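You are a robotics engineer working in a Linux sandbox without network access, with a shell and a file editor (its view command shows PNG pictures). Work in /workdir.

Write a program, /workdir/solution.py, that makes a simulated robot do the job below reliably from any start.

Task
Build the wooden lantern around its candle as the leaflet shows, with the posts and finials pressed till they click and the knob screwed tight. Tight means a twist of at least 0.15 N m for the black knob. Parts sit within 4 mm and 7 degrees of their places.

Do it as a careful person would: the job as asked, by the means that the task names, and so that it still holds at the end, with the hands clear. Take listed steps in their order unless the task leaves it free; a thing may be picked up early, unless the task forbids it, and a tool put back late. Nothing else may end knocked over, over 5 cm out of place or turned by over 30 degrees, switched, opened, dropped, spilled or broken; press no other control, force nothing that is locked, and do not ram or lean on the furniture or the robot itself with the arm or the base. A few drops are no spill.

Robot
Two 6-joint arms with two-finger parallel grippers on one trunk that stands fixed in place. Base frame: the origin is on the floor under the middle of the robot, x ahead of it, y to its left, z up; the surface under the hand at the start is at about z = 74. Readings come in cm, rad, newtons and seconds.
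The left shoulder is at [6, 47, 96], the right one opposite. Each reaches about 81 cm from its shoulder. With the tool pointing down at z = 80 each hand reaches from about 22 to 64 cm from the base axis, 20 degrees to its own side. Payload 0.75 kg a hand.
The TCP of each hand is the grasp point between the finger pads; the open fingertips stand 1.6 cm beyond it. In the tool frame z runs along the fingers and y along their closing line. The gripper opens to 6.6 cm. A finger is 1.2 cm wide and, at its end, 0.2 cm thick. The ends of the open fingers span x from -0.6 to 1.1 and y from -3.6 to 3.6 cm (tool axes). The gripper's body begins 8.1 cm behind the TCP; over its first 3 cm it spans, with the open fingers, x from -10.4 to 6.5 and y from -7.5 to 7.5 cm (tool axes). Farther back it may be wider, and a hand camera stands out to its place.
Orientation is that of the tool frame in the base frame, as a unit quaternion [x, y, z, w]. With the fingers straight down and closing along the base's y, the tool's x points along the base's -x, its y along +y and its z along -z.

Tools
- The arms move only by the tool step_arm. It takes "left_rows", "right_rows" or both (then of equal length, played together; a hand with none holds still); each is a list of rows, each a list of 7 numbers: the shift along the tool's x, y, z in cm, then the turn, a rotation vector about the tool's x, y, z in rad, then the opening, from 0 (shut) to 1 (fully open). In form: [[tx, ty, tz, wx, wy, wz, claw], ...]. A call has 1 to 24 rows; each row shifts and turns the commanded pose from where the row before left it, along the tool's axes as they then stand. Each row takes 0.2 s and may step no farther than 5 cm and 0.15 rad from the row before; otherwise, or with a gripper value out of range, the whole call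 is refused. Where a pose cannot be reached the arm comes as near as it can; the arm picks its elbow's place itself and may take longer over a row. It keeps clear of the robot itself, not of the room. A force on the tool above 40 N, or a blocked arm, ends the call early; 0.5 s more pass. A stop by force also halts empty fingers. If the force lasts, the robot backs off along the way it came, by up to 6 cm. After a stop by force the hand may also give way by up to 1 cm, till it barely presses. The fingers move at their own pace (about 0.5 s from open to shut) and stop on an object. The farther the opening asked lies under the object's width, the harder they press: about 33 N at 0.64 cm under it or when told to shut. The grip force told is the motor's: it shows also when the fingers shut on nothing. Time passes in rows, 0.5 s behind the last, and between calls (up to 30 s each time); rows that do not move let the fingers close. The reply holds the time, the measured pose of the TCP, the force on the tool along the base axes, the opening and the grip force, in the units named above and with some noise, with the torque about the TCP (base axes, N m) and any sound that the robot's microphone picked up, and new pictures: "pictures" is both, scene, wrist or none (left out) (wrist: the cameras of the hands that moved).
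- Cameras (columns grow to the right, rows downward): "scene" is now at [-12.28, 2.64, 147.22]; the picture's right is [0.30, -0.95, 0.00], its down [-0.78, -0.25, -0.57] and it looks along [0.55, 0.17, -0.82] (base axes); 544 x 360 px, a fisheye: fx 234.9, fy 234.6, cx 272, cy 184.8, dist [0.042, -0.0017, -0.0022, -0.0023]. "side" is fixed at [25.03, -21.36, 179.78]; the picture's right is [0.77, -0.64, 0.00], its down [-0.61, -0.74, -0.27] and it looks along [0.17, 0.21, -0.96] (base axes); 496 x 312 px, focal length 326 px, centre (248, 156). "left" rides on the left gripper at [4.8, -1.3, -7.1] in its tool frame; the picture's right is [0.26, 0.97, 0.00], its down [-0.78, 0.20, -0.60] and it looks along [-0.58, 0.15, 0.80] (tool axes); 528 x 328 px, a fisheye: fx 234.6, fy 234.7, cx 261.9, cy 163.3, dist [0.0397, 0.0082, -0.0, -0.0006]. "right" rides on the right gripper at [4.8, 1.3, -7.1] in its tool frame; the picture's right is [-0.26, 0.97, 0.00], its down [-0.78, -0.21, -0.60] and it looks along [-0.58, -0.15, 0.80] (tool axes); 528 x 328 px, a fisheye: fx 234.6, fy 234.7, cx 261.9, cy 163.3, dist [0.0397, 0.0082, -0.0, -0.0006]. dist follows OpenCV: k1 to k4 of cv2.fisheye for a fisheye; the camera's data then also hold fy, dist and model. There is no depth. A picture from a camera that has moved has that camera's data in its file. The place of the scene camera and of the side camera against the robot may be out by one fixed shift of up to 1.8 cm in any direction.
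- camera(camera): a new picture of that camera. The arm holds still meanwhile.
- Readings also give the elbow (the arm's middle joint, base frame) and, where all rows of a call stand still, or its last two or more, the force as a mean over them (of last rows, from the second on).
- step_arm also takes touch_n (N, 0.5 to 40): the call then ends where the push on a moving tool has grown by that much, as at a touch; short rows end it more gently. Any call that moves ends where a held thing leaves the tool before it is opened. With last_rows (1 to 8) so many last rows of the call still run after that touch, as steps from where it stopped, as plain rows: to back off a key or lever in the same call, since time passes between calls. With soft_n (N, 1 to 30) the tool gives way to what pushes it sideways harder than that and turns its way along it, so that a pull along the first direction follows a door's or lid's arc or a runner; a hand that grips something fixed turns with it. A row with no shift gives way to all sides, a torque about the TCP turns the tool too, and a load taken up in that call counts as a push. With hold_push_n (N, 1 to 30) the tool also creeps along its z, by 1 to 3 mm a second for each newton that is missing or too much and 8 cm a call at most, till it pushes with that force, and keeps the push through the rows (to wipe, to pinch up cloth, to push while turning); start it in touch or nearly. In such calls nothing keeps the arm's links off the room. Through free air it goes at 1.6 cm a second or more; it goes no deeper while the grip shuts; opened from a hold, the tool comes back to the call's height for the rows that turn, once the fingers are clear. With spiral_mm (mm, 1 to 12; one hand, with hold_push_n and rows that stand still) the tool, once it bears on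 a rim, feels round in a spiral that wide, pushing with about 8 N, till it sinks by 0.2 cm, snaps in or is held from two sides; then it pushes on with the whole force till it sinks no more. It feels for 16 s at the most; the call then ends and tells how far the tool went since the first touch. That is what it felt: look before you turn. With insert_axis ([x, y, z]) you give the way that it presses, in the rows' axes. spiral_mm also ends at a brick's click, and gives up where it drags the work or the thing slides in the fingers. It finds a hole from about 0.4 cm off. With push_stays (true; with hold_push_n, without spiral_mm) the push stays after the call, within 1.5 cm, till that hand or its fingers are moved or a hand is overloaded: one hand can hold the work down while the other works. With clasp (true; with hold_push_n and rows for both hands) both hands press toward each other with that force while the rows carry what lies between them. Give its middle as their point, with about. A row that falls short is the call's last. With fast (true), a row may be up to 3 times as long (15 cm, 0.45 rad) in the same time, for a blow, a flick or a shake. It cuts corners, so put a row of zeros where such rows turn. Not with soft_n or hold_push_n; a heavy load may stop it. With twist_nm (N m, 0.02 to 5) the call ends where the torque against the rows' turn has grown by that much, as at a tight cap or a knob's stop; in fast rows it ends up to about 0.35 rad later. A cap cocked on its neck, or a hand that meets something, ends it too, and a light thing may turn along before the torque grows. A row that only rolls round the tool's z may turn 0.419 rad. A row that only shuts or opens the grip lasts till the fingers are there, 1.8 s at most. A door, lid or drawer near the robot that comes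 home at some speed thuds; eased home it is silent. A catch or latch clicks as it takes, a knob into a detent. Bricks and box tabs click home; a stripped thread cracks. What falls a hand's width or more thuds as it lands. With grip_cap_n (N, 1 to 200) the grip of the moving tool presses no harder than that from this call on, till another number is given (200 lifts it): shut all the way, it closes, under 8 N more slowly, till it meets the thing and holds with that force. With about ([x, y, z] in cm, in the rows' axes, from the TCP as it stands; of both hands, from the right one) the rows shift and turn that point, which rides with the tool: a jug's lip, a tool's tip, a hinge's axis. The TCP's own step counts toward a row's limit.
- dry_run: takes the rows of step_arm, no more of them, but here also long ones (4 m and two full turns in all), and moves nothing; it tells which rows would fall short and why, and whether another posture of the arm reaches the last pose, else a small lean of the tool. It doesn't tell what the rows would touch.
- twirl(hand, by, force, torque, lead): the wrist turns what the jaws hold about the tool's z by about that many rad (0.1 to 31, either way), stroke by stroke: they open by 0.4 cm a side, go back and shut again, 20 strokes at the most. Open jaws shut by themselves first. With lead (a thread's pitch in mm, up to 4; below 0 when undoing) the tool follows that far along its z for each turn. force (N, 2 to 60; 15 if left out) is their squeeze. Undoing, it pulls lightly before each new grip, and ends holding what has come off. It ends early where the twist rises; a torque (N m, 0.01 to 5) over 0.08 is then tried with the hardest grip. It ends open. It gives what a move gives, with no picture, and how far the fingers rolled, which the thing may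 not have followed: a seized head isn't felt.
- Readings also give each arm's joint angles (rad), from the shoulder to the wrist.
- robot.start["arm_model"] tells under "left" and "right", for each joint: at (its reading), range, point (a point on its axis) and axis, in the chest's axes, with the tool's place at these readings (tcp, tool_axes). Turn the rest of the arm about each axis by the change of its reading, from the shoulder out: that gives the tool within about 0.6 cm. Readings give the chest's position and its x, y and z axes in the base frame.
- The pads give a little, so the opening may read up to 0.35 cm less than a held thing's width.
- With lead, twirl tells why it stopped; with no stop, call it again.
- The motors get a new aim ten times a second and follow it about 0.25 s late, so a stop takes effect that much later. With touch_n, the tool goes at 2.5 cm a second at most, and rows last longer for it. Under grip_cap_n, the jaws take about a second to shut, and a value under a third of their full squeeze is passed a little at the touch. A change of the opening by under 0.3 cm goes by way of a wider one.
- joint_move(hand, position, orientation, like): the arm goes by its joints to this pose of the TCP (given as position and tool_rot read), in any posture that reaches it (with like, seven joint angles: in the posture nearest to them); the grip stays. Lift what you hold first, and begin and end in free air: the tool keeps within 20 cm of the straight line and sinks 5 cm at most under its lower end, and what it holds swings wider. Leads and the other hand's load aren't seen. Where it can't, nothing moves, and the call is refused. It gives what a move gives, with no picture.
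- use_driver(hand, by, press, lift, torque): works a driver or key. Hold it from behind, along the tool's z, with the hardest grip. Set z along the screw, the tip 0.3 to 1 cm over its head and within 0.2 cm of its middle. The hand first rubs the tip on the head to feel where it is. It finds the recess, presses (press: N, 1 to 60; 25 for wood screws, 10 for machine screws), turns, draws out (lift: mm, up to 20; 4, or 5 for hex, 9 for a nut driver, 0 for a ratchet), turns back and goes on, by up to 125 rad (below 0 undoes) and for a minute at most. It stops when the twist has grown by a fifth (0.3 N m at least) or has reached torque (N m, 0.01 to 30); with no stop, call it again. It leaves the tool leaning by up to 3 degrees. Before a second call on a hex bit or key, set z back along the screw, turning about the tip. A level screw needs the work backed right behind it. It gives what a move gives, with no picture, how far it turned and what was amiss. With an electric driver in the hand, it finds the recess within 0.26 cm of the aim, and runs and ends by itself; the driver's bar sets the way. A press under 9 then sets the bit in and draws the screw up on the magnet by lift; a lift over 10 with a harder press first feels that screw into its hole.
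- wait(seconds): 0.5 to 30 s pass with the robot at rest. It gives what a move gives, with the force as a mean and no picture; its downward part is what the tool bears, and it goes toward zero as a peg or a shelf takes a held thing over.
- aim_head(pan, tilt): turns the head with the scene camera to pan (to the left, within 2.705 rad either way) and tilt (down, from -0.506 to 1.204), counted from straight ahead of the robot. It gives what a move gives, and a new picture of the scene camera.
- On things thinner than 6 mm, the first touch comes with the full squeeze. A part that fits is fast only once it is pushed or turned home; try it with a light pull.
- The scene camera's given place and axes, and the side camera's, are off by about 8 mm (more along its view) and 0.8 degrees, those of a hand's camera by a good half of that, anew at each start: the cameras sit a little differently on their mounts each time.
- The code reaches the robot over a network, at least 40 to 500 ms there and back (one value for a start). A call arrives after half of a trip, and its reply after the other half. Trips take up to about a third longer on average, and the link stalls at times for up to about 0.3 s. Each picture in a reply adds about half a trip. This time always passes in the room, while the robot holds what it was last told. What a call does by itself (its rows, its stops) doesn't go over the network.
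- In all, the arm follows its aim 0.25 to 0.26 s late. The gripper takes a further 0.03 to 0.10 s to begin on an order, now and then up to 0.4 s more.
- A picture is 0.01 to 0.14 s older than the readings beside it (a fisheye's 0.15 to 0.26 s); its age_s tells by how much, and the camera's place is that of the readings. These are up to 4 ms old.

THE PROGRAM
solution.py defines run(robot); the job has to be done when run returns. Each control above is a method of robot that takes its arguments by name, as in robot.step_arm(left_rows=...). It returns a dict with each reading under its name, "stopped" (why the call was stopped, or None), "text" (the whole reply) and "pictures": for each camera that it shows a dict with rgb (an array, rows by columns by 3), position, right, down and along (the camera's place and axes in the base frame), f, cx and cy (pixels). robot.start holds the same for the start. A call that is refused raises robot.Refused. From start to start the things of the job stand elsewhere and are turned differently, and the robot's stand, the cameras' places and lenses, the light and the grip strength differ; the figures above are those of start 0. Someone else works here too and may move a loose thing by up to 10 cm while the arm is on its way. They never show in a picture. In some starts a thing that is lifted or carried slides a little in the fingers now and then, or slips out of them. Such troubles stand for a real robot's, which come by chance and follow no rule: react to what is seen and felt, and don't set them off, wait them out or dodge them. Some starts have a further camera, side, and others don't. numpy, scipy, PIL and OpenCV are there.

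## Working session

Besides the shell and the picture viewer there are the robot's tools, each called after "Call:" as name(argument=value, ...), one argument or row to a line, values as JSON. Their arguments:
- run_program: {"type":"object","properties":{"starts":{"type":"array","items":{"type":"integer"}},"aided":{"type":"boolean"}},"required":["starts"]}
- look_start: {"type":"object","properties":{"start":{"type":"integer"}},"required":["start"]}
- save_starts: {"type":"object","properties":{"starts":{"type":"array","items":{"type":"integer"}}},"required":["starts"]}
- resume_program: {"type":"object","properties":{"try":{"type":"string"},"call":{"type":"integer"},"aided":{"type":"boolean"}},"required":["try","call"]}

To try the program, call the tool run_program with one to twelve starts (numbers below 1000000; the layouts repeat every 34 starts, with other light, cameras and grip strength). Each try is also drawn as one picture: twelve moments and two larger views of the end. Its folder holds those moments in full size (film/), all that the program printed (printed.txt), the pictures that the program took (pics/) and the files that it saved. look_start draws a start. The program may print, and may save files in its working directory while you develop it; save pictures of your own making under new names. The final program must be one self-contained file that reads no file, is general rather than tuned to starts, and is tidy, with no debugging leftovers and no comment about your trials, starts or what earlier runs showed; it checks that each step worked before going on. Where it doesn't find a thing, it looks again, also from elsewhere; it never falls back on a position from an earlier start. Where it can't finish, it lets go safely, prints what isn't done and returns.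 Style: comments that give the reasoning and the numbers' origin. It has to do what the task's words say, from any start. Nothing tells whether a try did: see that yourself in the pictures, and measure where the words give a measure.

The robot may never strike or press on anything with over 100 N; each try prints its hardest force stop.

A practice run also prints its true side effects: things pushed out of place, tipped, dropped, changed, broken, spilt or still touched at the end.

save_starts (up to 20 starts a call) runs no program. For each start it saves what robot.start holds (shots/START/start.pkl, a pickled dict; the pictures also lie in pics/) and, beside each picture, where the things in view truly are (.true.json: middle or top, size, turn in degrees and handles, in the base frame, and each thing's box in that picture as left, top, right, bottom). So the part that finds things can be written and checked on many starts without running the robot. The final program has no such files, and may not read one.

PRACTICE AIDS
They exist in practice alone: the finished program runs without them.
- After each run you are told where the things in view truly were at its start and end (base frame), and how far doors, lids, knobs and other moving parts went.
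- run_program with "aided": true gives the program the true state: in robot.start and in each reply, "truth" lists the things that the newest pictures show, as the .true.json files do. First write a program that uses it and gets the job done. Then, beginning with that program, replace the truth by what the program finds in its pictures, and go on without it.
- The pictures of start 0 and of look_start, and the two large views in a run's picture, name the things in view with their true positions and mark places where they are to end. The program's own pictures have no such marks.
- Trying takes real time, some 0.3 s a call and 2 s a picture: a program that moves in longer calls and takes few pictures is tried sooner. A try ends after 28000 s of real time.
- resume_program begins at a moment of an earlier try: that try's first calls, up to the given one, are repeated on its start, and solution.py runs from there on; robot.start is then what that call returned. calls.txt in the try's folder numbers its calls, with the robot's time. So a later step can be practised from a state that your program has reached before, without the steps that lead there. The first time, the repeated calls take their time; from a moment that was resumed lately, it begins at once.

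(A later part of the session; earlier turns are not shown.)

```bash
cd /workdir && cat src/a_*.py src/b_*.py
```

```text
"""Builds the wooden lantern with two soft arms and their hand cameras.

Lengths are in cm and angles in rad, in the robot's base frame; a pose is a 4 x 4 matrix.
"""
import contextlib
import itertools
import re

import cv2
import numpy as np
from scipy.linalg import block_diag
from scipy.sparse.csgraph import dijkstra
from scipy.spatial.transform import Rotation

cv2.setNumThreads(1)

HANDS = ('left', 'right')
TABLE = 74.0                      # the task's height of the work surface
UP = np.array([0.0, 0.0, 1.0])
QUARTERS = [k * np.pi / 2 for k in range(4)]


class Trouble(Exception):
    """A step did not work; the caller may look again and repeat it."""


class Missing(Trouble):
    """A thing is not where it was thought to be."""

    def __init__(self, thing):
        super().__init__(f'the {thing.kind} is not where it was')
        self.thing = thing


# ---------------------------------------------------------------- poses

def turn(vector):
    return cv2.Rodrigues(np.asarray(vector, float))[0]


def turn_of(R):
    return Rotation.from_matrix(R).as_rotvec()


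def about_y(angle):
    return turn([0, angle, 0])


def about_z(angle):
    return turn([0, 0, angle])


def pose(place=(0, 0, 0), R=np.eye(3)):
    T = np.eye(4)
    T[:3, :3], T[:3, 3] = R, place
    return T


def upright(place, yaw=0.0):
    return pose(place, about_z(yaw))


def inverse(T):
    return pose(-T[:3, 3] @ T[:3, :3], T[:3, :3].T)


def carry(T, points):
    return np.asarray(points) @ T[:3, :3].T + T[:3, 3]


def nudged(T, step):
    """T shifted by step[:3] and turned about its own origin by step[3:], along its parent's axes."""
    return pose(T[:3, 3] + step[:3], turn(step[3:]) @ T[:3, :3])


def shifted(T, step):
    return pose(T[:3, 3] + step, T[:3, :3])


def step_to(T1, T0):
    """The step that nudges T0 into T1."""
    return np.concatenate([T1[:3, 3] - T0[:3, 3], turn_of(T1[:3, :3] @ T0[:3, :3].T)])


def yaw_of(T):
    return np.arctan2(T[1, 0], T[0, 0])


def lean_of(T):
    return np.arccos(np.clip(T[2, 2], -1, 1))


def wrap(angle, period=2 * np.pi):
    return (angle + period / 2) % period - period / 2


def ramp(value, low, high):
    return np.clip((value - low) / (high - low), 0, 1)


def norm(v):
    return np.sqrt((np.asarray(v, float) ** 2).sum(-1))


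def unit(v):
    return v / (norm(v)[..., None] + 1e-12)


def cross(a, b):
    return a[..., [1, 2, 0]] * b[..., [2, 0, 1]] - a[..., [2, 0, 1]] * b[..., [1, 2, 0]]


def skew(v):
    return np.array([[0, -v[2], v[1]], [v[2], 0, -v[0]], [-v[1], v[0], 0]])


def spread(shift, height, lean, yaw):
    """Standard deviations of a pose: sideways, up, tipping and turning."""
    return np.array([shift, shift, height, lean, lean, yaw], float)


def tool_axes(heading, tilt, roll=0.0):
    """Fingers down, tipped forward by tilt towards heading, then rolled about themselves."""
    return about_z(heading) @ about_y(-tilt) @ np.diag([-1.0, 1, -1]) @ about_z(roll)


# ---------------------------------------------------------------- the arm as its motors read it

# Link lengths and joint ranges are those of robot.start['arm_model'], with the signs of the
# right arm; the third of the seven readings belongs to a joint that these arms do not have.
SHOULDER = {'left': np.array([6.0, 47, 96]), 'right': np.array([6.0, -47, 96])}
UPPER_ARM, FOREARM, HAND_LENGTH = np.array([5.95, 0, 30]), 30.0, 19.97
CRANK = np.arctan2(UPPER_ARM[0], UPPER_ARM[2])
LOWEST = np.array([-3.05, -1.81, 0.035, -3.05, -1.83, -3.05])
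HIGHEST = np.array([3.05, 1.22, 3.10, 3.05, 2.19, 3.05])
READINGS = [0, 1, 3, 4, 5, 6]
SIGNS = {'left': np.array([-1, 1, 1, -1, 1, -1]), 'right': np.ones(6)}


def linkage(side, q):
    """The tool's pose, and a point and the direction of each joint's axis."""
    waist = about_z(q[0])
    upper = waist @ about_y(q[1])
    fore = upper @ about_y(q[2])
    rolled = fore @ about_z(q[3])
    tool = rolled @ about_y(q[4]) @ about_z(q[5])
    elbow = SHOULDER[side] + upper @ UPPER_ARM
    wrist = elbow + fore[:, 2] * FOREARM
    points = np.array([SHOULDER[side], SHOULDER[side], elbow, wrist, wrist, wrist])
    axes = np.array([UP, waist[:, 1], waist[:, 1], fore[:, 2], rolled[:, 1], tool[:, 2]])
    return pose(wrist + tool[:, 2] * HAND_LENGTH, tool), points, axes


def jacobian(side, q):
    """How each joint shifts and turns the tool."""
    tool, points, axes = linkage(side, q)
    return np.vstack([cross(axes, tool[:3, 3] - points).T, axes.T])


def joints_for(side, T):
    """Joint angles for any number of tool poses, elbow up and wrist bent forward."""
    wrist = T[..., :3, 3] - T[..., :3, 2] * HAND_LENGTH - SHOULDER[side]
    upper = norm(UPPER_ARM)
    bend = np.arccos(np.clip((norm(wrist) ** 2 - upper ** 2 - FOREARM ** 2) / (2 * upper * FOREARM), -1, 1))
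    waist = np.arctan2(wrist[..., 1], wrist[..., 0])
    pitch = (np.arctan2(norm(wrist[..., :2]), wrist[..., 2]) + bend
             - np.arctan2(FOREARM * np.sin(bend), upper + FOREARM * np.cos(bend)))
    c, s, cp, sp = (f(angle)[..., None] for angle in (waist, pitch) for f in (np.cos, np.sin))
    out, y, up = c * T[..., 0, :3] + s * T[..., 1, :3], c * T[..., 1, :3] - s * T[..., 0, :3], T[..., 2, :3]
    x, z = cp * out - sp * up, sp * out + cp * up   # the tool's axes along the forearm's
    return np.stack([waist, pitch - bend - CRANK, bend + CRANK, np.arctan2(y[..., 2], x[..., 2]),
                     np.arccos(np.clip(z[..., 2], -1, 1)), np.arctan2(z[..., 1], -z[..., 0])], -1)


def strain(q):
    """What a posture costs: nothing when easy, without bound near a joint's stop or a straight elbow or wrist."""
    bend, twist, pitch, roll = q[..., 2] - CRANK, abs(q[..., 3]), q[..., 4], abs(q[..., 5])
    cost = (3 * ramp(-bend, -0.9, -0.4) ** 2 + 2 * ramp(-pitch, -0.7, -0.3) ** 2 + 0.3 * twist ** 2
            + ramp(roll, 2.6, 2.9))
    allowed = ((q > LOWEST + 0.12) & (q < HIGHEST - 0.12)).all(-1) & (bend > 0.4) & (bend < 2.4) & (pitch > 0.3) & (twist < 1.9)
    return np.where(allowed, cost, np.inf)


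def loads(side, q):
    """The weight on each joint, from how far out the arm's mass lies from its axis; about 1 at full stretch."""
    T, points, axes = linkage(side, q)
    masses = [0.4 * points[1] + 0.6 * points[2], 0.6 * points[2] + 0.4 * points[3], (points[3] + T[:3, 3]) / 2]
    beyond = np.array([np.sum(masses[k:], 0) - (3 - k) * point for k, point in zip((0, 0, 1, 2, 2, 2), points)])
    return -cross(axes, beyond)[:, 2] / 60


# ---------------------------------------------------------------- shapes

GREEN, BROWN, CREAM, WHITE, BLACK, GREY = range(6)


class Shape:
    """A thing as boxes, upright cylinders and balls, with sample points on its edges.

    An edge point is a row of: place, direction of the edge, the normals of the two faces that
    meet there, colour, and the length of edge that it stands for.
    """

    def __init__(self, colour, spacing):
        self.colour, self.spacing = colour, spacing
        self.boxes, self.cylinders, self.balls = [], [], []
        self.edges = np.zeros((0, 14))

    def _points(self, place, along, face1, face2, colour, length):
        rows = np.zeros((len(place), 14))
        rows[:, :3], rows[:, 3:6], rows[:, 6:9], rows[:, 9:12] = place, along, face1, face2
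        rows[:, 12], rows[:, 13] = self.colour if colour is None else colour, length / len(place)
        return rows

    def line(self, a, b, face1, face2, colour=None):
        a, b = np.array(a, float), np.array(b, float)
        count = max(2, round(norm(b - a) / self.spacing))
        place = a + np.outer((np.arange(count) + 0.8) / (count + 0.6), b - a)   # keeps off the corners
        self.edges = np.vstack([self.edges, self._points(place, unit(b - a), face1, face2, colour, norm(b - a))])
        return self

    def rectangle(self, x, y, z, wide, deep, facing, inward=False, colour=None):
        """The rim of a level face that looks up (1) or down (-1); inward makes it a hole's rim."""
        for side, along, half, length in ((0, 1, wide / 2, deep / 2), (1, 0, deep / 2, wide / 2)):
            for out in (np.eye(3)[side], -np.eye(3)[side]):
                middle, reach = np.array([x, y, z]) + out * half, np.eye(3)[along] * length
                self.line(middle - reach, middle + reach, UP * facing, -out if inward else out, colour)
        return self

    def ring(self, x, y, z, radius, facing, inward=False, colour=None):
        count = max(10, round(2 * np.pi * radius / self.spacing))
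        angle = np.arange(count) * 2 * np.pi / count
        out = np.c_[np.cos(angle), np.sin(angle), np.zeros(count)]
        rows = self._points([x, y, z] + radius * out, cross(UP, out), UP * facing, -out if inward else out,
                            colour, 2 * np.pi * radius)
        self.edges = np.vstack([self.edges, rows])
        return self

    def solid(self, x, y, low, high, wide, deep):
        self.boxes.append((np.array([x, y, (low + high) / 2]), np.array([wide, deep, high - low]) / 2))
        return self

    def box(self, x, y, low, high, wide, deep, ends=(-1, 1), colour=None):
        for facing in ends:
            self.rectangle(x, y, high if facing > 0 else low, wide, deep, facing, colour=colour)
        for i, j in itertools.product((-1, 1), repeat=2):
            corner = x + i * wide / 2, y + j * deep / 2
            self.line((*corner, low), (*corner, high), (i, 0, 0), (0, j, 0), colour)
        return self.solid(x, y, low, high, wide, deep)

    def cylinder(self, x, y, low, high, radius, ends=(-1, 1), colour=None):
        for facing in ends:
            self.ring(x, y, high if facing > 0 else low, radius, facing, colour=colour)
        self.cylinders.append((x, y, low, high, radius, colour))
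        return self

    def ball(self, z, radius, half_height):
        self.balls.append((np.array([0, 0, z]), np.array([radius, radius, half_height])))
        return self

    def done(self):
        """Works out the boxes round all solids, and the ball round those."""
        self.blocks = (self.boxes + self.balls
                       + [(np.array([x, y, (low + high) / 2]), np.array([r, r, (high - low) / 2]))
                          for x, y, low, high, r, _ in self.cylinders])
        self.rounding = [0.0] * len(self.boxes) + [half[0] for _, half in self.blocks[len(self.boxes):]]
        extremes = np.array([*self.edges[:, :3], *(middle + sign * half for middle, half in self.blocks for sign in (-1, 1))])
        low, high = extremes.min(0), extremes.max(0)
        self.middle, self.half = (low + high) / 2, (high - low) / 2
        self.radius, self.height = norm(self.half), high[2]
        return self

    def outline(self, eye):
        """The edge points that face the eye, with the outlines of the round solids."""
        view = eye - self.edges[:, :3]
        found = [self.edges[((view * self.edges[:, 6:9]).sum(1) > 0) | ((view * self.edges[:, 9:12]).sum(1) > 0)]]
        for x, y, low, high, radius, colour in self.cylinders:
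            towards = eye[:2] - [x, y]
            count = max(1, round((high - low) / self.spacing))
            heights = np.outer(low + (high - low) * (np.arange(count) + 0.5) / count, UP)
            for sign in (-1, 1) if norm(towards) > 1.5 * radius else ():
                angle = np.arctan2(towards[1], towards[0]) + sign * np.arccos(radius / norm(towards))
                out, view = np.array([np.cos(angle), np.sin(angle), 0]), np.array([*unit(towards), 0])
                found.append(self._points([x, y, 0] + radius * out + heights, UP, out + view, out - view,
                                          colour, high - low))
        for middle, half in self.balls:
            view = (eye - middle) / half
            first = unit(cross(view, np.array([0.6, 0.8, 0])))
            second, angle = cross(unit(view), first), np.arange(32)[:, None] * np.pi / 16
            out = first * np.cos(angle) + second * np.sin(angle)
            place = view / (view @ view) + np.sqrt(max(1 - 1 / (view @ view), 0)) * out
            found.append(self._points(middle + place * half, unit(cross(view, out) * half), out + unit(view),
                                      out - unit(view), None, 2 * np.pi * half[0]))
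        return np.vstack(found)

    def hides(self, points, eye):
        """Which of the points have one of the solids between them and the eye."""
        skin = 0.02   # a point on a solid's own surface must not count as behind it
        ray = eye - points + 1e-9
        hidden = np.zeros(len(points), bool)

        def slabs(start, way, half):
            a, b = (-half - start) / way, (half - start) / way
            return np.minimum(a, b).max(1), np.maximum(a, b).min(1)

        def sphere(start, way):
            a, b = (way * way).sum(1), (start * way).sum(1)
            root = np.sqrt(np.maximum(b * b - a * ((start * start).sum(1) - 1), 0))
            return (-b - root) / a, (-b + root) / a

        spans = [slabs(points - middle, ray, half - skin) for middle, half in self.boxes]
        spans += [sphere((points - middle) / (half - skin), ray / (half - skin)) for middle, half in self.balls]
        for x, y, low, high, radius, _ in self.cylinders:
            a = sphere((points[:, :2] - [x, y]) / (radius - skin), ray[:, :2] / (radius - skin))
            b = slabs(points[:, 2:] - (low + high) / 2, ray[:, 2:], (high - low) / 2 - skin)
            spans.append((np.maximum(a[0], b[0]), np.minimum(a[1], b[1])))
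        for enter, leave in spans:
            hidden |= (leave > np.maximum(enter, 0)) & (enter < 1)
        return hidden


# The kit's sizes, measured from close pictures of its parts. Each part's origin is the middle of
# its underside.
BASE_TOP = 2.0
CORNERS = [(5.0 * i, 5.0 * j) for i, j in ((1, 1), (-1, 1), (-1, -1), (1, -1))]
TENON, POST_TOP = 1.1, 14.12
PANEL_HEIGHT = 12.8
ROOF_TOP, SCREW_TOP = 1.42, 7.7
ROOF_PINS = [(1.045 * x, 1.045 * y) for x, y in CORNERS]
BLOCK_HEIGHT = 1.2
BLOCK_WIDTHS = {'large block': 5.8, 'medium block': 4.5, 'small block': 3.2}
TRAY_FLOOR, TRAY_RIM, TRAY_SIZE = 0.5, 1.5, (32.0, 28.0)
LEAFLET_LEAN = 0.41
RACK_PLACES, POST_ROW, PANEL_ROW = (-4.6, 0.6, 5.8, 11.0), -6.95, 6.05   # along and across the left tray


def kit_shapes():
    shapes = {}
    base = shapes['base'] = Shape(BROWN, 0.5).box(0, 0, 0.25, BASE_TOP, 14.5, 14.5)
    base.cylinder(0, 0, BASE_TOP, BASE_TOP + 0.7, 0.33, (1,), CREAM)
    for x, y in CORNERS:
        base.rectangle(x, y, BASE_TOP, 1.2, 1.2, 1, inward=True)
    shapes['dish'] = Shape(BROWN, 0.4).cylinder(0, 0, 0, 1.5, 2.9).ring(0, 0, 1.5, 2.3, 1, inward=True)
    shapes['candle'] = Shape(CREAM, 0.5).cylinder(0, 0, 0, 7.0, 2.19).solid(0, 0, 7.0, 8.9, 0.8, 0.8)
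    post = shapes['post'] = Shape(GREY, 0.6).box(0, 0, TENON, POST_TOP, 2.0, 2.0).solid(0, 0, 0, TENON, 1.1, 1.1)
    post.cylinder(0, 0, POST_TOP, 15.0, 0.33, (1,), CREAM)
    shapes['panel'] = Shape(BROWN, 0.7).box(0, 0, 0, PANEL_HEIGHT, 8.6, 0.5)
    roof = shapes['roof'] = Shape(GREY, 0.5).box(0, 0, 0, ROOF_TOP, 13.25, 13.25)
    roof.box(0, 0, ROOF_TOP, 4.8, 1.15, 1.15, (1,), CREAM).cylinder(0, 0, 4.8, SCREW_TOP, 0.36, (1,))
    for x, y in ROOF_PINS:
        roof.cylinder(x, y, ROOF_TOP, ROOF_TOP + 0.7, 0.3, (1,), CREAM)
    for name, wide in BLOCK_WIDTHS.items():
        block = shapes[name] = Shape(BROWN, 0.35).box(0, 0, 0, BLOCK_HEIGHT, wide, wide)
        block.rectangle(0, 0, BLOCK_HEIGHT, 1.3, 1.3, 1, inward=True)
    shapes['bead'] = Shape(GREY, 0.2).ball(0.9, 1.17, 0.98).ring(0, 0, 1.82, 0.42, 1, inward=True)
    knob = shapes['knob'] = Shape(BLACK, 0.3).cylinder(0, 0, 0, 0.9, 1.08, (-1,))
    knob.cylinder(0, 0, 0.9, 1.86, 1.48, (-1,)).ball(1.86, 1.48, 1.24)
    shapes['finial'] = Shape(BLACK, 0.2).cylinder(0, 0, 0, 0.95, 0.83, (-1,)).ball(0.95, 0.83, 0.85)
    long, wide = TRAY_SIZE
    tray = shapes['tray'] = Shape(GREEN, 1.0).rectangle(0, 0, 0, long - 0.25, wide - 0.25, -1)
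    tray.rectangle(0, 0, TRAY_RIM - 0.15, long - 0.1, wide - 0.1, 1)   # the rim is rounded
    tray.solid(0, 0, 0, TRAY_FLOOR, long - 0.3, wide - 0.3)
    for sign in (-1, 1):
        tray.solid(sign * (long / 2 - 0.45), 0, 0, TRAY_RIM - 0.15, 0.6, wide - 0.3)
        tray.solid(0, sign * (wide / 2 - 0.45), 0, TRAY_RIM - 0.15, long - 0.3, 0.6)
    rack = shapes['rack'] = Shape(CREAM, 0.8).box(3.2, POST_ROW, TRAY_FLOOR, TRAY_FLOOR + TENON, 20.0, 3.4, (1,))
    for x in RACK_PLACES:
        rack.solid(x - 0.65, PANEL_ROW, TRAY_FLOOR, 1.7, 0.6, 7.2).solid(x + 0.65, PANEL_ROW, TRAY_FLOOR, 1.7, 0.6, 7.2)
    shapes['leaflet'] = Shape(CREAM, 1.5).box(0, 0, 0, 29.7, 0.3, 42.0)
    shapes['lantern'] = Shape(BROWN, 1.0).solid(0, 0, 0, 17.5, 14.5, 14.5).solid(0, 0, 17.5, 25.0, 5.8, 5.8)
    # The robot's own stand, with the margin at which the arms refuse to go nearer.
    shapes['stand'] = Shape(BLACK, 1.0).solid(-6, 0, 0, 85.0, 50, 130)
    shapes['wall'] = Shape(GREY, 1.0).solid(0, -5, 0, 100, 200, 10)
    shapes['sticks'] = Shape(CREAM, 0.8).box(10, 5, TRAY_FLOOR, 1.7, 0.8, 10, (1,)).box(4, 5, TRAY_FLOOR, 1.7, 0.8, 10, (1,))
    # The gripper behind its fingers, within the span that the task gives: the rail, the bracket,
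    # the camera and the wrist.
    shapes['gripper'] = (Shape(BLACK, 1.0).solid(0.25, 0, -11.1, -8.1, 7.5, 15.0).solid(-6.9, 0, -14.0, -8.1, 7.0, 6.0)
                         .solid(5.0, 0, -11.0, -6.2, 3.0, 5.0).solid(0, 0, -23.0, -11.1, 7.0, 7.0))
    shapes['fingers'] = Shape(BLACK, 1.0).solid(0.6, 0, -8.1, 1.6, 5.0, 13.0)
    shapes['forearm'] = Shape(BLACK, 1.0).solid(0, 0, -3.0, FOREARM, 7.0, 7.0)
    return {name: shape.done() for name, shape in shapes.items()}


SHAPES = kit_shapes()

# A finger in the tool frame, measured from the hand cameras' pictures, with y counted outward from
# its inner face. Its tip, knuckle, bulge and root are each given as z, both ends in x, and thickness.
FINGER = [(1.6, -0.18, 0.78, 0.21), (-3.4, -1.4, 1.9, 3.0), (-4.7, -1.7, 2.95, 3.9), (-7.0, -2.0, 3.2, 4.2)]
TIP = np.array([0.3, 0.0, 1.6])


def finger_corners(gap, side):
    return [np.array([(x, side * (gap / 2 + y), z) for x in (back, front) for y in (0, thick)])
            for z, back, front, thick in FINGER]


def finger_shape(gap):
    """The edges that both fingertips show against the background: outer, inner and the very end."""
    shape = Shape(BLACK, 0.25)
    for side in (-1, 1):
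        tip, inward = finger_corners(gap, side)[0], (0, -side, 0)
        shape.line(tip[3], tip[3] + [0.648, 1.17 * side, -3.0], (0.98, 0, 0.2), (0, 0.93 * side, 0.37))
        shape.line(tip[0], tip[0] + [-1.026, 0.264 * side, -3.0], (-0.95, 0, 0.3), inward)
        shape.line(tip[0], tip[2], UP, inward)
    return shape.done()
```

```bash
cd /workdir && cat src/c_*.py
```

```text
# ---------------------------------------------------------------- pictures

class Picture:
    """One picture with its lens, its pose T, and how much each pixel has of each of the kit's colours."""

    def __init__(self, data, camera):
        self.camera, self.T = camera, camera.pose()
        self.focus = np.array([data['f'], data.get('fy', data['f'])])
        self.centre = np.array([data['cx'], data['cy']]) - 0.5   # counted from the first pixel's middle
        self.fisheye = np.array(data['dist']) if data.get('model') == 'fisheye' else None
        rgb = cv2.GaussianBlur(data['rgb'].astype(np.float32), (0, 0), 0.6)
        rows, columns = rgb.shape[:2]
        self.inside = np.zeros((rows, columns), np.uint8)
        cv2.circle(self.inside, (columns // 2, rows // 2), round(1.19 * data['f']), 1, -1)   # the lens's circle
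        self.inside[:3] = self.inside[-3:] = self.inside[:, :3] = self.inside[:, -3:] = 0
        self.free = self.inside.copy()
        # Colour steps count half as much again as brightness steps: shadows make none.
        tones = cv2.transform(rgb, np.array([[1 / 3, 1 / 3, 1 / 3], [1.5, -1.5, 0], [0, 1.5, -1.5]]))
        self.tones = (tones * 64).astype(np.int16)   # whole numbers save memory
        self.paint = self._colours(cv2.GaussianBlur(rgb, (0, 0), 0.5))

    def _colours(self, rgb):
        """Colours are judged against the grey table, which takes out exposure and colour cast."""
        grid = np.mgrid[34:76:1.5, -60:60:1.5, TABLE:TABLE + 1].reshape(3, -1).T
        spots = self.pixels(grid)
        seen = self.sample(rgb, spots)[self.has(self.inside, spots)] + 1
        red, yellow = np.log(seen[:, 0] / seen[:, 1]), np.log(seen[:, 1] / seen[:, 2])
        grey = seen[(seen[:, 1] > 85) & (red > -0.045) & (red < 0.08) & (yellow > -0.08) & (yellow < 0.14)]
        if len(grey) > 60 or not self.camera.greys:
            self.camera.greys.append(np.median(grey if len(grey) > 10 else rgb.reshape(-1, 3), 0))
        # The cast belongs to the camera, the brightness also to the view.
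        greys = np.array(self.camera.greys)
        table = np.median(greys / greys[:, 1:2], 0) * np.sqrt(greys[-1, 1] * np.median(greys[:, 1]))
        level = np.log((rgb + 12) / (table + 12).astype(np.float32))
        red, yellow, light = level[..., 0] - level[..., 1], level[..., 1] - level[..., 2], level[..., 1]
        paint = [None] * 6
        paint[GREEN] = ramp(-red, 0.025, 0.06) * ramp(yellow, 0.03, 0.09)
        paint[BROWN] = ramp(red, 0.07, 0.14)
        paint[CREAM] = ramp(yellow, 0.04, 0.13) * ramp(red, -0.045, -0.015) * ramp(-red, -0.2, -0.12) * ramp(light, -0.7, -0.4)
        plain = ramp(-yellow, -0.1, -0.04) * ramp(-red, -0.1, -0.05)
        paint[GREY] = plain * ramp(light, -1.1, -0.7)
        paint[WHITE] = plain * np.clip(ramp(light, 0.02, 0.2) + ramp(-yellow, 0.02, 0.08), 0, 1) * ramp(light, -0.2, 0)
        paint[BLACK] = ramp(-light, 0.55, 0.95) * ramp(-red, -0.2, -0.1)
        return [(layer * 255).astype(np.uint8) for layer in paint]

    def pixels(self, points):
        seen = (points - self.T[:3, 3]) @ self.T[:3, :3]
        if self.fisheye is None:
            scale = 1 / np.maximum(seen[..., 2], 1e-3)
        else:
            aside = np.hypot(seen[..., 0], seen[..., 1]) + 1e-9
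            angle = np.minimum(np.arctan2(aside, seen[..., 2]), 1.6)
            k, square = self.fisheye, angle * angle
            scale = angle * (1 + square * (k[0] + square * (k[1] + square * (k[2] + square * k[3])))) / aside
        return self.centre + self.focus * seen[..., :2] * scale[..., None]

    @staticmethod
    def sample(image, spots):
        flat = spots.reshape(-1, 2).astype(np.float32)
        padded = np.concatenate([flat, np.zeros((-len(flat) % 256, 2), np.float32)]).reshape(-1, 256, 2)
        values = cv2.remap(image, padded, None, cv2.INTER_LINEAR, borderMode=cv2.BORDER_REPLICATE)
        return values.reshape(-1, *image.shape[2:])[:len(flat)].reshape(*spots.shape[:-1], *image.shape[2:])

    @staticmethod
    def has(mask, spots):
        index = np.clip(spots + 0.5, 0, [mask.shape[1] - 1, mask.shape[0] - 1]).astype(int)
        return mask[index[..., 1], index[..., 0]] > 0

    def blot(self, mask, corners, border=0):
        """Clears from the mask what the convex body with these corners covers."""
        corners = np.asarray(corners)
        share = np.linspace(0, 1, 6)[:, None, None, None]   # a fisheye bends the edges
        spots = self.pixels((corners * share + corners[:, None] * (1 - share)).reshape(-1, 3))
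        hull = cv2.convexHull(np.clip(spots, -2000, 2000).round().astype(np.int32))
        cv2.fillConvexPoly(mask, hull, 0)
        if border:
            cv2.polylines(mask, [hull], True, 0, 2 * border)


class Sight:
    """The edges of one thing in one picture: where they should be, and where they are found."""

    def __init__(self, picture, thing, T, others):
        self.picture, self.thing = picture, thing
        eye = picture.T[:3, 3]
        own_eye = carry(inverse(T), eye)
        edges = thing.shape.outline(own_eye)
        points = carry(T, edges[:, :3])
        keep = picture.has(picture.inside if thing.kind == 'fingers' else picture.free, picture.pixels(points))
        keep &= norm(cross(edges[:, 3:6], unit(own_eye - edges[:, :3]))) > 0.15   # not seen end on
        middle = carry(T, thing.shape.middle) - eye
        for shape, place in [(thing.shape, T)] + others if keep.any() else ():
            way = carry(place, shape.middle) - eye
            span = shape.radius / norm(way) + thing.shape.radius / norm(middle)
            if keep.any() and (span > 0.7 or norm(unit(way) - unit(middle)) < 1.1 * span):
                back = inverse(place)
                keep[keep] = ~shape.hides(carry(back, points[keep]), carry(back, eye))
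        self.edges = edges[keep]
        view = own_eye - self.edges[:, :3]
        self.rim = ((view * self.edges[:, 6:9]).sum(1) > 0) != ((view * self.edges[:, 9:12]).sum(1) > 0)
        self.count, self.reach, self.share, self.worth = len(self.edges), None, 0.0, np.zeros(0)

    def project(self, T):
        """Works out each point's pixel, and how that moves across the edge as the thing does."""
        points = carry(T, self.edges[:, :3])
        self.spots = self.picture.pixels(points)
        slope = (self.picture.pixels(points[:, None] + 1e-3 * np.eye(3)) - self.spots[:, None]) / 1e-3
        along = np.einsum('ni,nij->nj', self.edges[:, 3:6] @ T[:3, :3].T, slope)
        out = np.einsum('ni,nij->nj', (self.edges[:, 6:9] + self.edges[:, 9:12]) @ T[:3, :3].T, slope)
        across = unit(along[:, ::-1] * [1, -1])
        self.across = across * np.where((across * out).sum(1) < 0, -1, 1)[:, None]
        # Points nearer than 4 px to each other read the same pixels and so count for less.
        self.worth = np.minimum(norm(along) * self.edges[:, 13] / 4, 1)
        push = np.einsum('nij,nj->ni', slope, self.across)
        self.lever = np.c_[push, cross(points - carry(T, self.thing.shape.middle), push)]

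    def doubt(self, covariance):
        """How far, in pixels, the edges may lie from where they are expected."""
        return 2.5 * np.sqrt(np.quantile(((self.lever @ covariance) * self.lever).sum(1), 0.8))

    def search(self, reach):
        """Looks across each edge for the sharpest step that has the thing's colour on its inner side."""
        self.reach = reach
        stride = max(0.5, reach / 16)
        steps = np.arange(-round(reach / stride) - 5, round(reach / stride) + 6) * stride
        line = self.spots[:, None] + steps[:, None] * self.across[:, None]
        aside = 1.3 * self.across[:, None, ::-1] * [1, -1]
        tones = self.picture.sample(self.picture.tones, np.array([line - aside, line, line + aside])).mean(0) / 64
        sharp = norm(tones[:, 3:] - tones[:, :-3]) / np.sqrt(tones[:, 3:, 0] + tones[:, :-3, 0] + 16)
        paint = np.zeros(line.shape[:2])
        for colour in np.unique(self.edges[:, 12]):
            rows = self.edges[:, 12] == colour
            paint[rows] = self.picture.sample(self.picture.paint[int(colour)], line[rows]) / 255
        inner, outer = np.maximum(paint[:, :-9], paint[:, 2:-7]), paint[:, 9:]
        before, middle, after = sharp[:, 2:-4], sharp[:, 3:-3], sharp[:, 4:-2]
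        where = (steps[:-9] + steps[9:]) / 2
        contrast = np.maximum(inner - outer, 0)
        if reach > 9:   # from afar only the border of the colour can be told from other edges
            fits = contrast * self.rim[:, None]
        else:
            fits = np.where(self.rim[:, None], (inner + contrast) / 2, np.maximum(inner, outer) / 2)
        peak = (middle >= before) & (middle > after) & (middle > 0.3) & (fits > 0.12)
        score = peak * np.sqrt(middle) * fits * np.exp(-0.5 * (where / (0.6 * reach)) ** 2)
        best = np.arange(self.count), score.argmax(1)
        bend = np.minimum(before[best] - 2 * middle[best] + after[best], -1e-6)
        offset = where[best[1]] + stride * np.clip((before[best] - after[best]) / bend / 2, -1, 1)
        self.found = self.spots + offset[:, None] * self.across
        self.hit = score[best] > 0
        if self.thing.kind != 'fingers':
            self.hit &= self.picture.has(self.picture.free, self.found)

    def evidence(self):
        """The normal equations for the step of the thing against the camera."""
        miss = ((self.found - self.spots) * self.across).sum(1)
        self.share = (self.worth * self.hit * (abs(miss) < 1.1)).sum() / self.worth.sum()
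        noise = max(0.5, self.reach / 5)
        weight = self.worth * self.hit / (1 + (miss / (2 * noise)) ** 2) ** 2 / noise ** 2
        # Blur and glare swell or shrink an outline by about 0.3 px; a seventh unknown takes that up.
        lever = np.c_[self.lever, self.rim]
        H, g = lever.T @ (lever * weight[:, None]), lever.T @ (weight * miss)
        swell = H[:6, 6] / (H[6, 6] + 1 / 0.3 ** 2)
        H, g = H[:6, :6] - np.outer(swell, H[6, :6]), g[:6] - swell * g[6]
        # However many points agree, no picture fixes a thing better than to a third of a pixel.
        distance = norm(self.thing.middle() - self.picture.T[:3, 3])
        limit = max(0.015, 0.6 * noise * distance / self.picture.focus[0])
        damping = np.eye(6) + H * np.repeat([limit, limit / self.thing.shape.radius], 3) ** 2
        return np.linalg.solve(damping, H), np.linalg.solve(damping, g)


def agreement(sights):
    """The share of all the edges sought that were found in their places."""
    return sum(s.share * s.worth.sum() for s in sights) / (sum(s.worth.sum() for s in sights) + 1e-9)


# ---------------------------------------------------------------- the estimate of where everything is

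class Frame:
    """A pose under a parent frame, with six unknowns in the estimate that nudge it."""

    def __init__(self, world, T, doubt, parent=None):
        self.world, self.unknowns = world, world.allot(6)
        self.put(T, doubt, parent)

    def put(self, T, doubt, parent=None):
        self.nominal, self.parent = T, parent
        self.world.forget(self.unknowns, doubt)

    def loosen(self, doubt, about=None):
        """Adds doubt; that of the turn may be about another point of the parent frame."""
        lever = np.eye(6)
        if about is not None:
            lever[:3, 3:] = skew(about - self.local()[:3, 3])
        self.world.P[self.unknowns, self.unknowns] += lever @ np.diag(np.square(doubt)) @ lever.T

    def local(self):
        return nudged(self.nominal, self.world.x[self.unknowns])

    def pose(self):
        return self.local() if self.parent is None else self.parent.pose() @ self.local()

    def lever(self, point):
        """How the unknowns shift and turn a point that rides on this frame."""
        if self.parent is None:
            lever, axes = np.zeros((6, len(self.world.x))), np.eye(3)
        else:
            lever, axes = self.parent.lever(point), self.parent.pose()[:3, :3]
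        lever[:3, self.unknowns] = np.hstack([axes, skew(self.pose()[:3, 3] - point) @ axes])
        lever[3:, self.unknowns] = np.hstack([np.zeros((3, 3)), axes])
        return lever

    def under(self, frame):
        return self.parent is not None and (self.parent is frame or self.parent.under(frame))


class Camera(Frame):
    def __init__(self, world, T, doubt, parent=None):
        super().__init__(world, T, doubt, parent)
        self.greys = []   # the table's colour in each of its pictures


class Thing(Frame):
    def __init__(self, world, kind, T, doubt, parent=None):
        super().__init__(world, T, doubt, parent)
        self.kind, self.shape = kind, SHAPES.get(kind)

    def middle(self):
        return carry(self.pose(), self.shape.middle)


class Wrist:
    """Where a hand truly is, given its motors' readings q.

    The task says that a hand lies some millimetres and up to 6 degrees off its readings. That is
    modelled as a zero error of each joint, a sag of the three loaded joints, a shift and tip of
    the arm's foot, and a small remainder that wanders as the arm moves.
    """
    DOUBT = np.array([0.02, 0.012, 0.012, 0.04, 0.04, 0.04] + [0.012] * 3 + [0.5, 0.5, 0.7, 0.005, 0.005])
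    WANDER = np.array([0.07] * 3 + [0.0025] * 3)
    parent = None

    def __init__(self, world, side, q):
        self.world, self.side, self.q = world, side, q
        self.errors, self.rest = world.allot(14), world.allot(6)
        world.forget(self.errors, self.DOUBT)
        world.forget(self.rest, self.WANDER)
        self.known = None, None

    def read(self, q):
        moved = step_to(linkage(self.side, q)[0], linkage(self.side, self.q)[0])
        kept = 0.9 * np.exp(-norm(moved[:3]) / 15 - norm(moved[3:]))
        self.q = q
        x, P = self.world.x, self.world.P
        x[self.rest] *= kept
        P[self.rest] *= kept
        P[:, self.rest] *= kept
        P[self.rest, self.rest] += (1 - kept ** 2) * np.diag(self.WANDER ** 2)

    def _model(self, q):
        errors = self.world.x[self.errors]
        load = np.diag(loads(self.side, q))[:, [1, 2, 4]]
        T, points, axes = linkage(self.side, q + errors[:6] + load @ errors[6:9])
        foot = pose(SHOULDER[self.side] + errors[9:12], turn([*errors[12:], 0])) @ pose(-SHOULDER[self.side])
        return nudged(foot @ T, self.world.x[self.rest]), points, axes, load

    def _now(self):
        key = self.q.tobytes() + self.world.x[self.errors.start:self.rest.stop].tobytes()
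        if key != self.known[0]:
            self.known = key, self._model(self.q)
        return self.known[1]

    def pose(self, q=None):
        return (self._now() if q is None else self._model(q))[0]

    def lever(self, point):
        T, points, axes, load = self._now()
        joints = np.vstack([cross(axes, point - points).T, axes.T])

        def rigid(origin):
            return np.block([[np.eye(3), skew(origin - point)], [np.zeros((3, 3)), np.eye(3)]])

        lever = np.zeros((6, len(self.world.x)))
        lever[:, self.errors] = np.hstack([joints, joints @ load, rigid(SHOULDER[self.side])[:, :5]])
        lever[:, self.rest] = rigid(T[:3, 3])
        return lever

    def under(self, frame):
        return False


class World:
    """A Kalman filter over the errors of arms and cameras and the poses of all things."""
    # The farthest, in pixels, that a thing's edges are sought: large plain things can be followed
    # from far off, small ones would be mistaken for their neighbours.
    REACH = {'tray': 48, 'base': 40, 'fingers': 40, 'roof': 12, 'post': 7, 'panel': 7, 'rack': 7, 'sticks': 7}

    def __init__(self):
        self.x, self.P, self.things = np.zeros(0), np.zeros((0, 0)), []

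    def allot(self, count):
        self.x, self.P = np.pad(self.x, (0, count)), np.pad(self.P, (0, count))
        return slice(len(self.x) - count, len(self.x))

    def forget(self, unknowns, doubt):
        self.x[unknowns] = self.P[unknowns] = self.P[:, unknowns] = 0
        self.P[unknowns, unknowns] = np.diag(np.square(doubt))

    def add(self, kind, T, doubt, parent=None):
        self.things.append(Thing(self, kind, T, doubt, parent))
        return self.things[-1]

    def of(self, *kinds):
        return [thing for thing in self.things if thing.kind in kinds]

    def sight(self, picture, thing):
        others = [(other.shape, other.pose()) for other in self.things if other is not thing]
        return Sight(picture, thing, thing.pose(), [] if thing.kind == 'fingers' else others)

    def study(self, picture, things, tries=2):
        """Improves the estimate from one picture; returns each thing's Sight.

        A fit that finds few edges may have caught the wrong ones. It is then repeated with more
        doubt about the camera's pose, and from other likely turns of it; the best fit counts.
        """
        start, P, camera = self.x.copy(), self.P, picture.camera
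        slack = camera.parent.rest if camera.parent else camera.unknowns
        wider = P.copy()
        wider[slack, slack] += np.diag((4 * Wrist.WANDER) ** 2)
        lever = camera.lever(picture.T[:3, 3])[3:]
        kicks = 1.3 * np.linalg.solve(np.linalg.cholesky(lever @ wider @ lever.T), lever @ wider)
        fits = []
        for k, kick in enumerate([0, 0, *kicks, *-kicks][:tries]):
            self.x, self.P = start + kick, wider if k else P
            fitted, sights = self._fit(picture, things, start)
            fits.append((agreement(sights.values()) - 0.08 * (k > 0), -k, self.x, fitted, sights))
            if fits[-1][0] > 0.68:
                break
        share, _, x, fitted, sights = max(fits)
        self.x, self.P = (start, P) if tries > 2 and share < 0.35 else (x, fitted)
        picture.T = camera.pose()
        return sights

    def trace(self, picture, thing, slips):
        """Follows a thing that may have slipped by a mix of three steps; returns the best fit's share and unknowns."""
        start, P = self.x, self.P
        family = [other for other in self.things if other is thing or other.under(thing)]
        self.P = np.zeros_like(P)
        self.P[thing.unknowns, thing.unknowns] = 0.3 * slips.T @ slips + np.diag(spread(0.02, 0.02, 0.003, 0.003) ** 2)
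        fits = []
        for mix in sorted(itertools.product((0, -1, 1), repeat=3), key=norm):
            self.x = start.copy()
            self.x[thing.unknowns] += mix @ slips
            sights = self._fit(picture, family, self.x.copy())[1]
            fits.append((agreement(sights.values()) - 0.02 * norm(mix), self.x[thing.unknowns].tolist()))
            if fits[-1][0] > 0.75:
                break
        self.x, self.P = start, P
        return max(fits)

    def _fit(self, picture, things, start):
        """Fits the things' edges, from far to near."""
        camera, P = picture.camera, self.P
        picture.T = camera.pose()
        placed = {thing: (thing.shape, thing.pose()) for thing in self.things}
        sights, doubted = {}, set()
        for attempt in range(8):
            used, wide = [], False
            for thing in things:
                old = sights.get(thing)
                if old is None or (old.reach or 99) > 6:   # what is hidden changes with larger steps
                    others = [entry for other, entry in placed.items() if thing.kind != 'fingers' and other is not thing]
                    sights[thing] = Sight(picture, thing, thing.pose(), others)
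                sight = sights[thing]
                if sight.count < 6 or thing in doubted:
                    sight.reach = 2.5
                    continue
                sight.project(thing.pose())
                lever = thing.lever(thing.middle()) - camera.lever(thing.middle())
                reach, limit = sight.doubt(lever @ P @ lever.T), self.REACH.get(thing.kind, 12)
                if reach > 1.5 * limit and attempt < 3:
                    wide = True
                    continue
                last = old.reach if old is not None and old.reach else None
                sight.search(float(np.clip(reach, 2.5, limit) if last is None else max(2.5, np.clip(reach, last / 2.2, last / 1.4))))
                wide |= sight.reach > 2.5
                used.append((sight, lever))
            if not used:
                continue
            levers = np.vstack([lever for _, lever in used])
            spread_out = levers @ self.P
            for _ in range(3):
                H, g = zip(*(sight.evidence() for sight, _ in used))
                H = block_diag(*H)
                gain = np.linalg.solve((np.eye(len(H)) + H @ spread_out @ levers.T).T, spread_out).T
                self.x = start + gain @ (np.concatenate(g) + H @ levers @ (self.x - start))
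                picture.T = camera.pose()
                for sight, _ in used:
                    sight.project(sight.thing.pose())
            P = self.P - gain @ H @ spread_out
            placed = {thing: (thing.shape, thing.pose()) for thing in self.things}
            # A thing whose edges are mostly missing is not where it was thought; it must not pull at the rest.
            missing = {sight.thing for sight, _ in used if sight.reach <= 2.5 and sight.share < 0.3}
            doubted |= missing
            if not wide and not missing:
                break
        if not used:
            self.x, P = start, self.P
        return (P + P.T) / 2, sights
```

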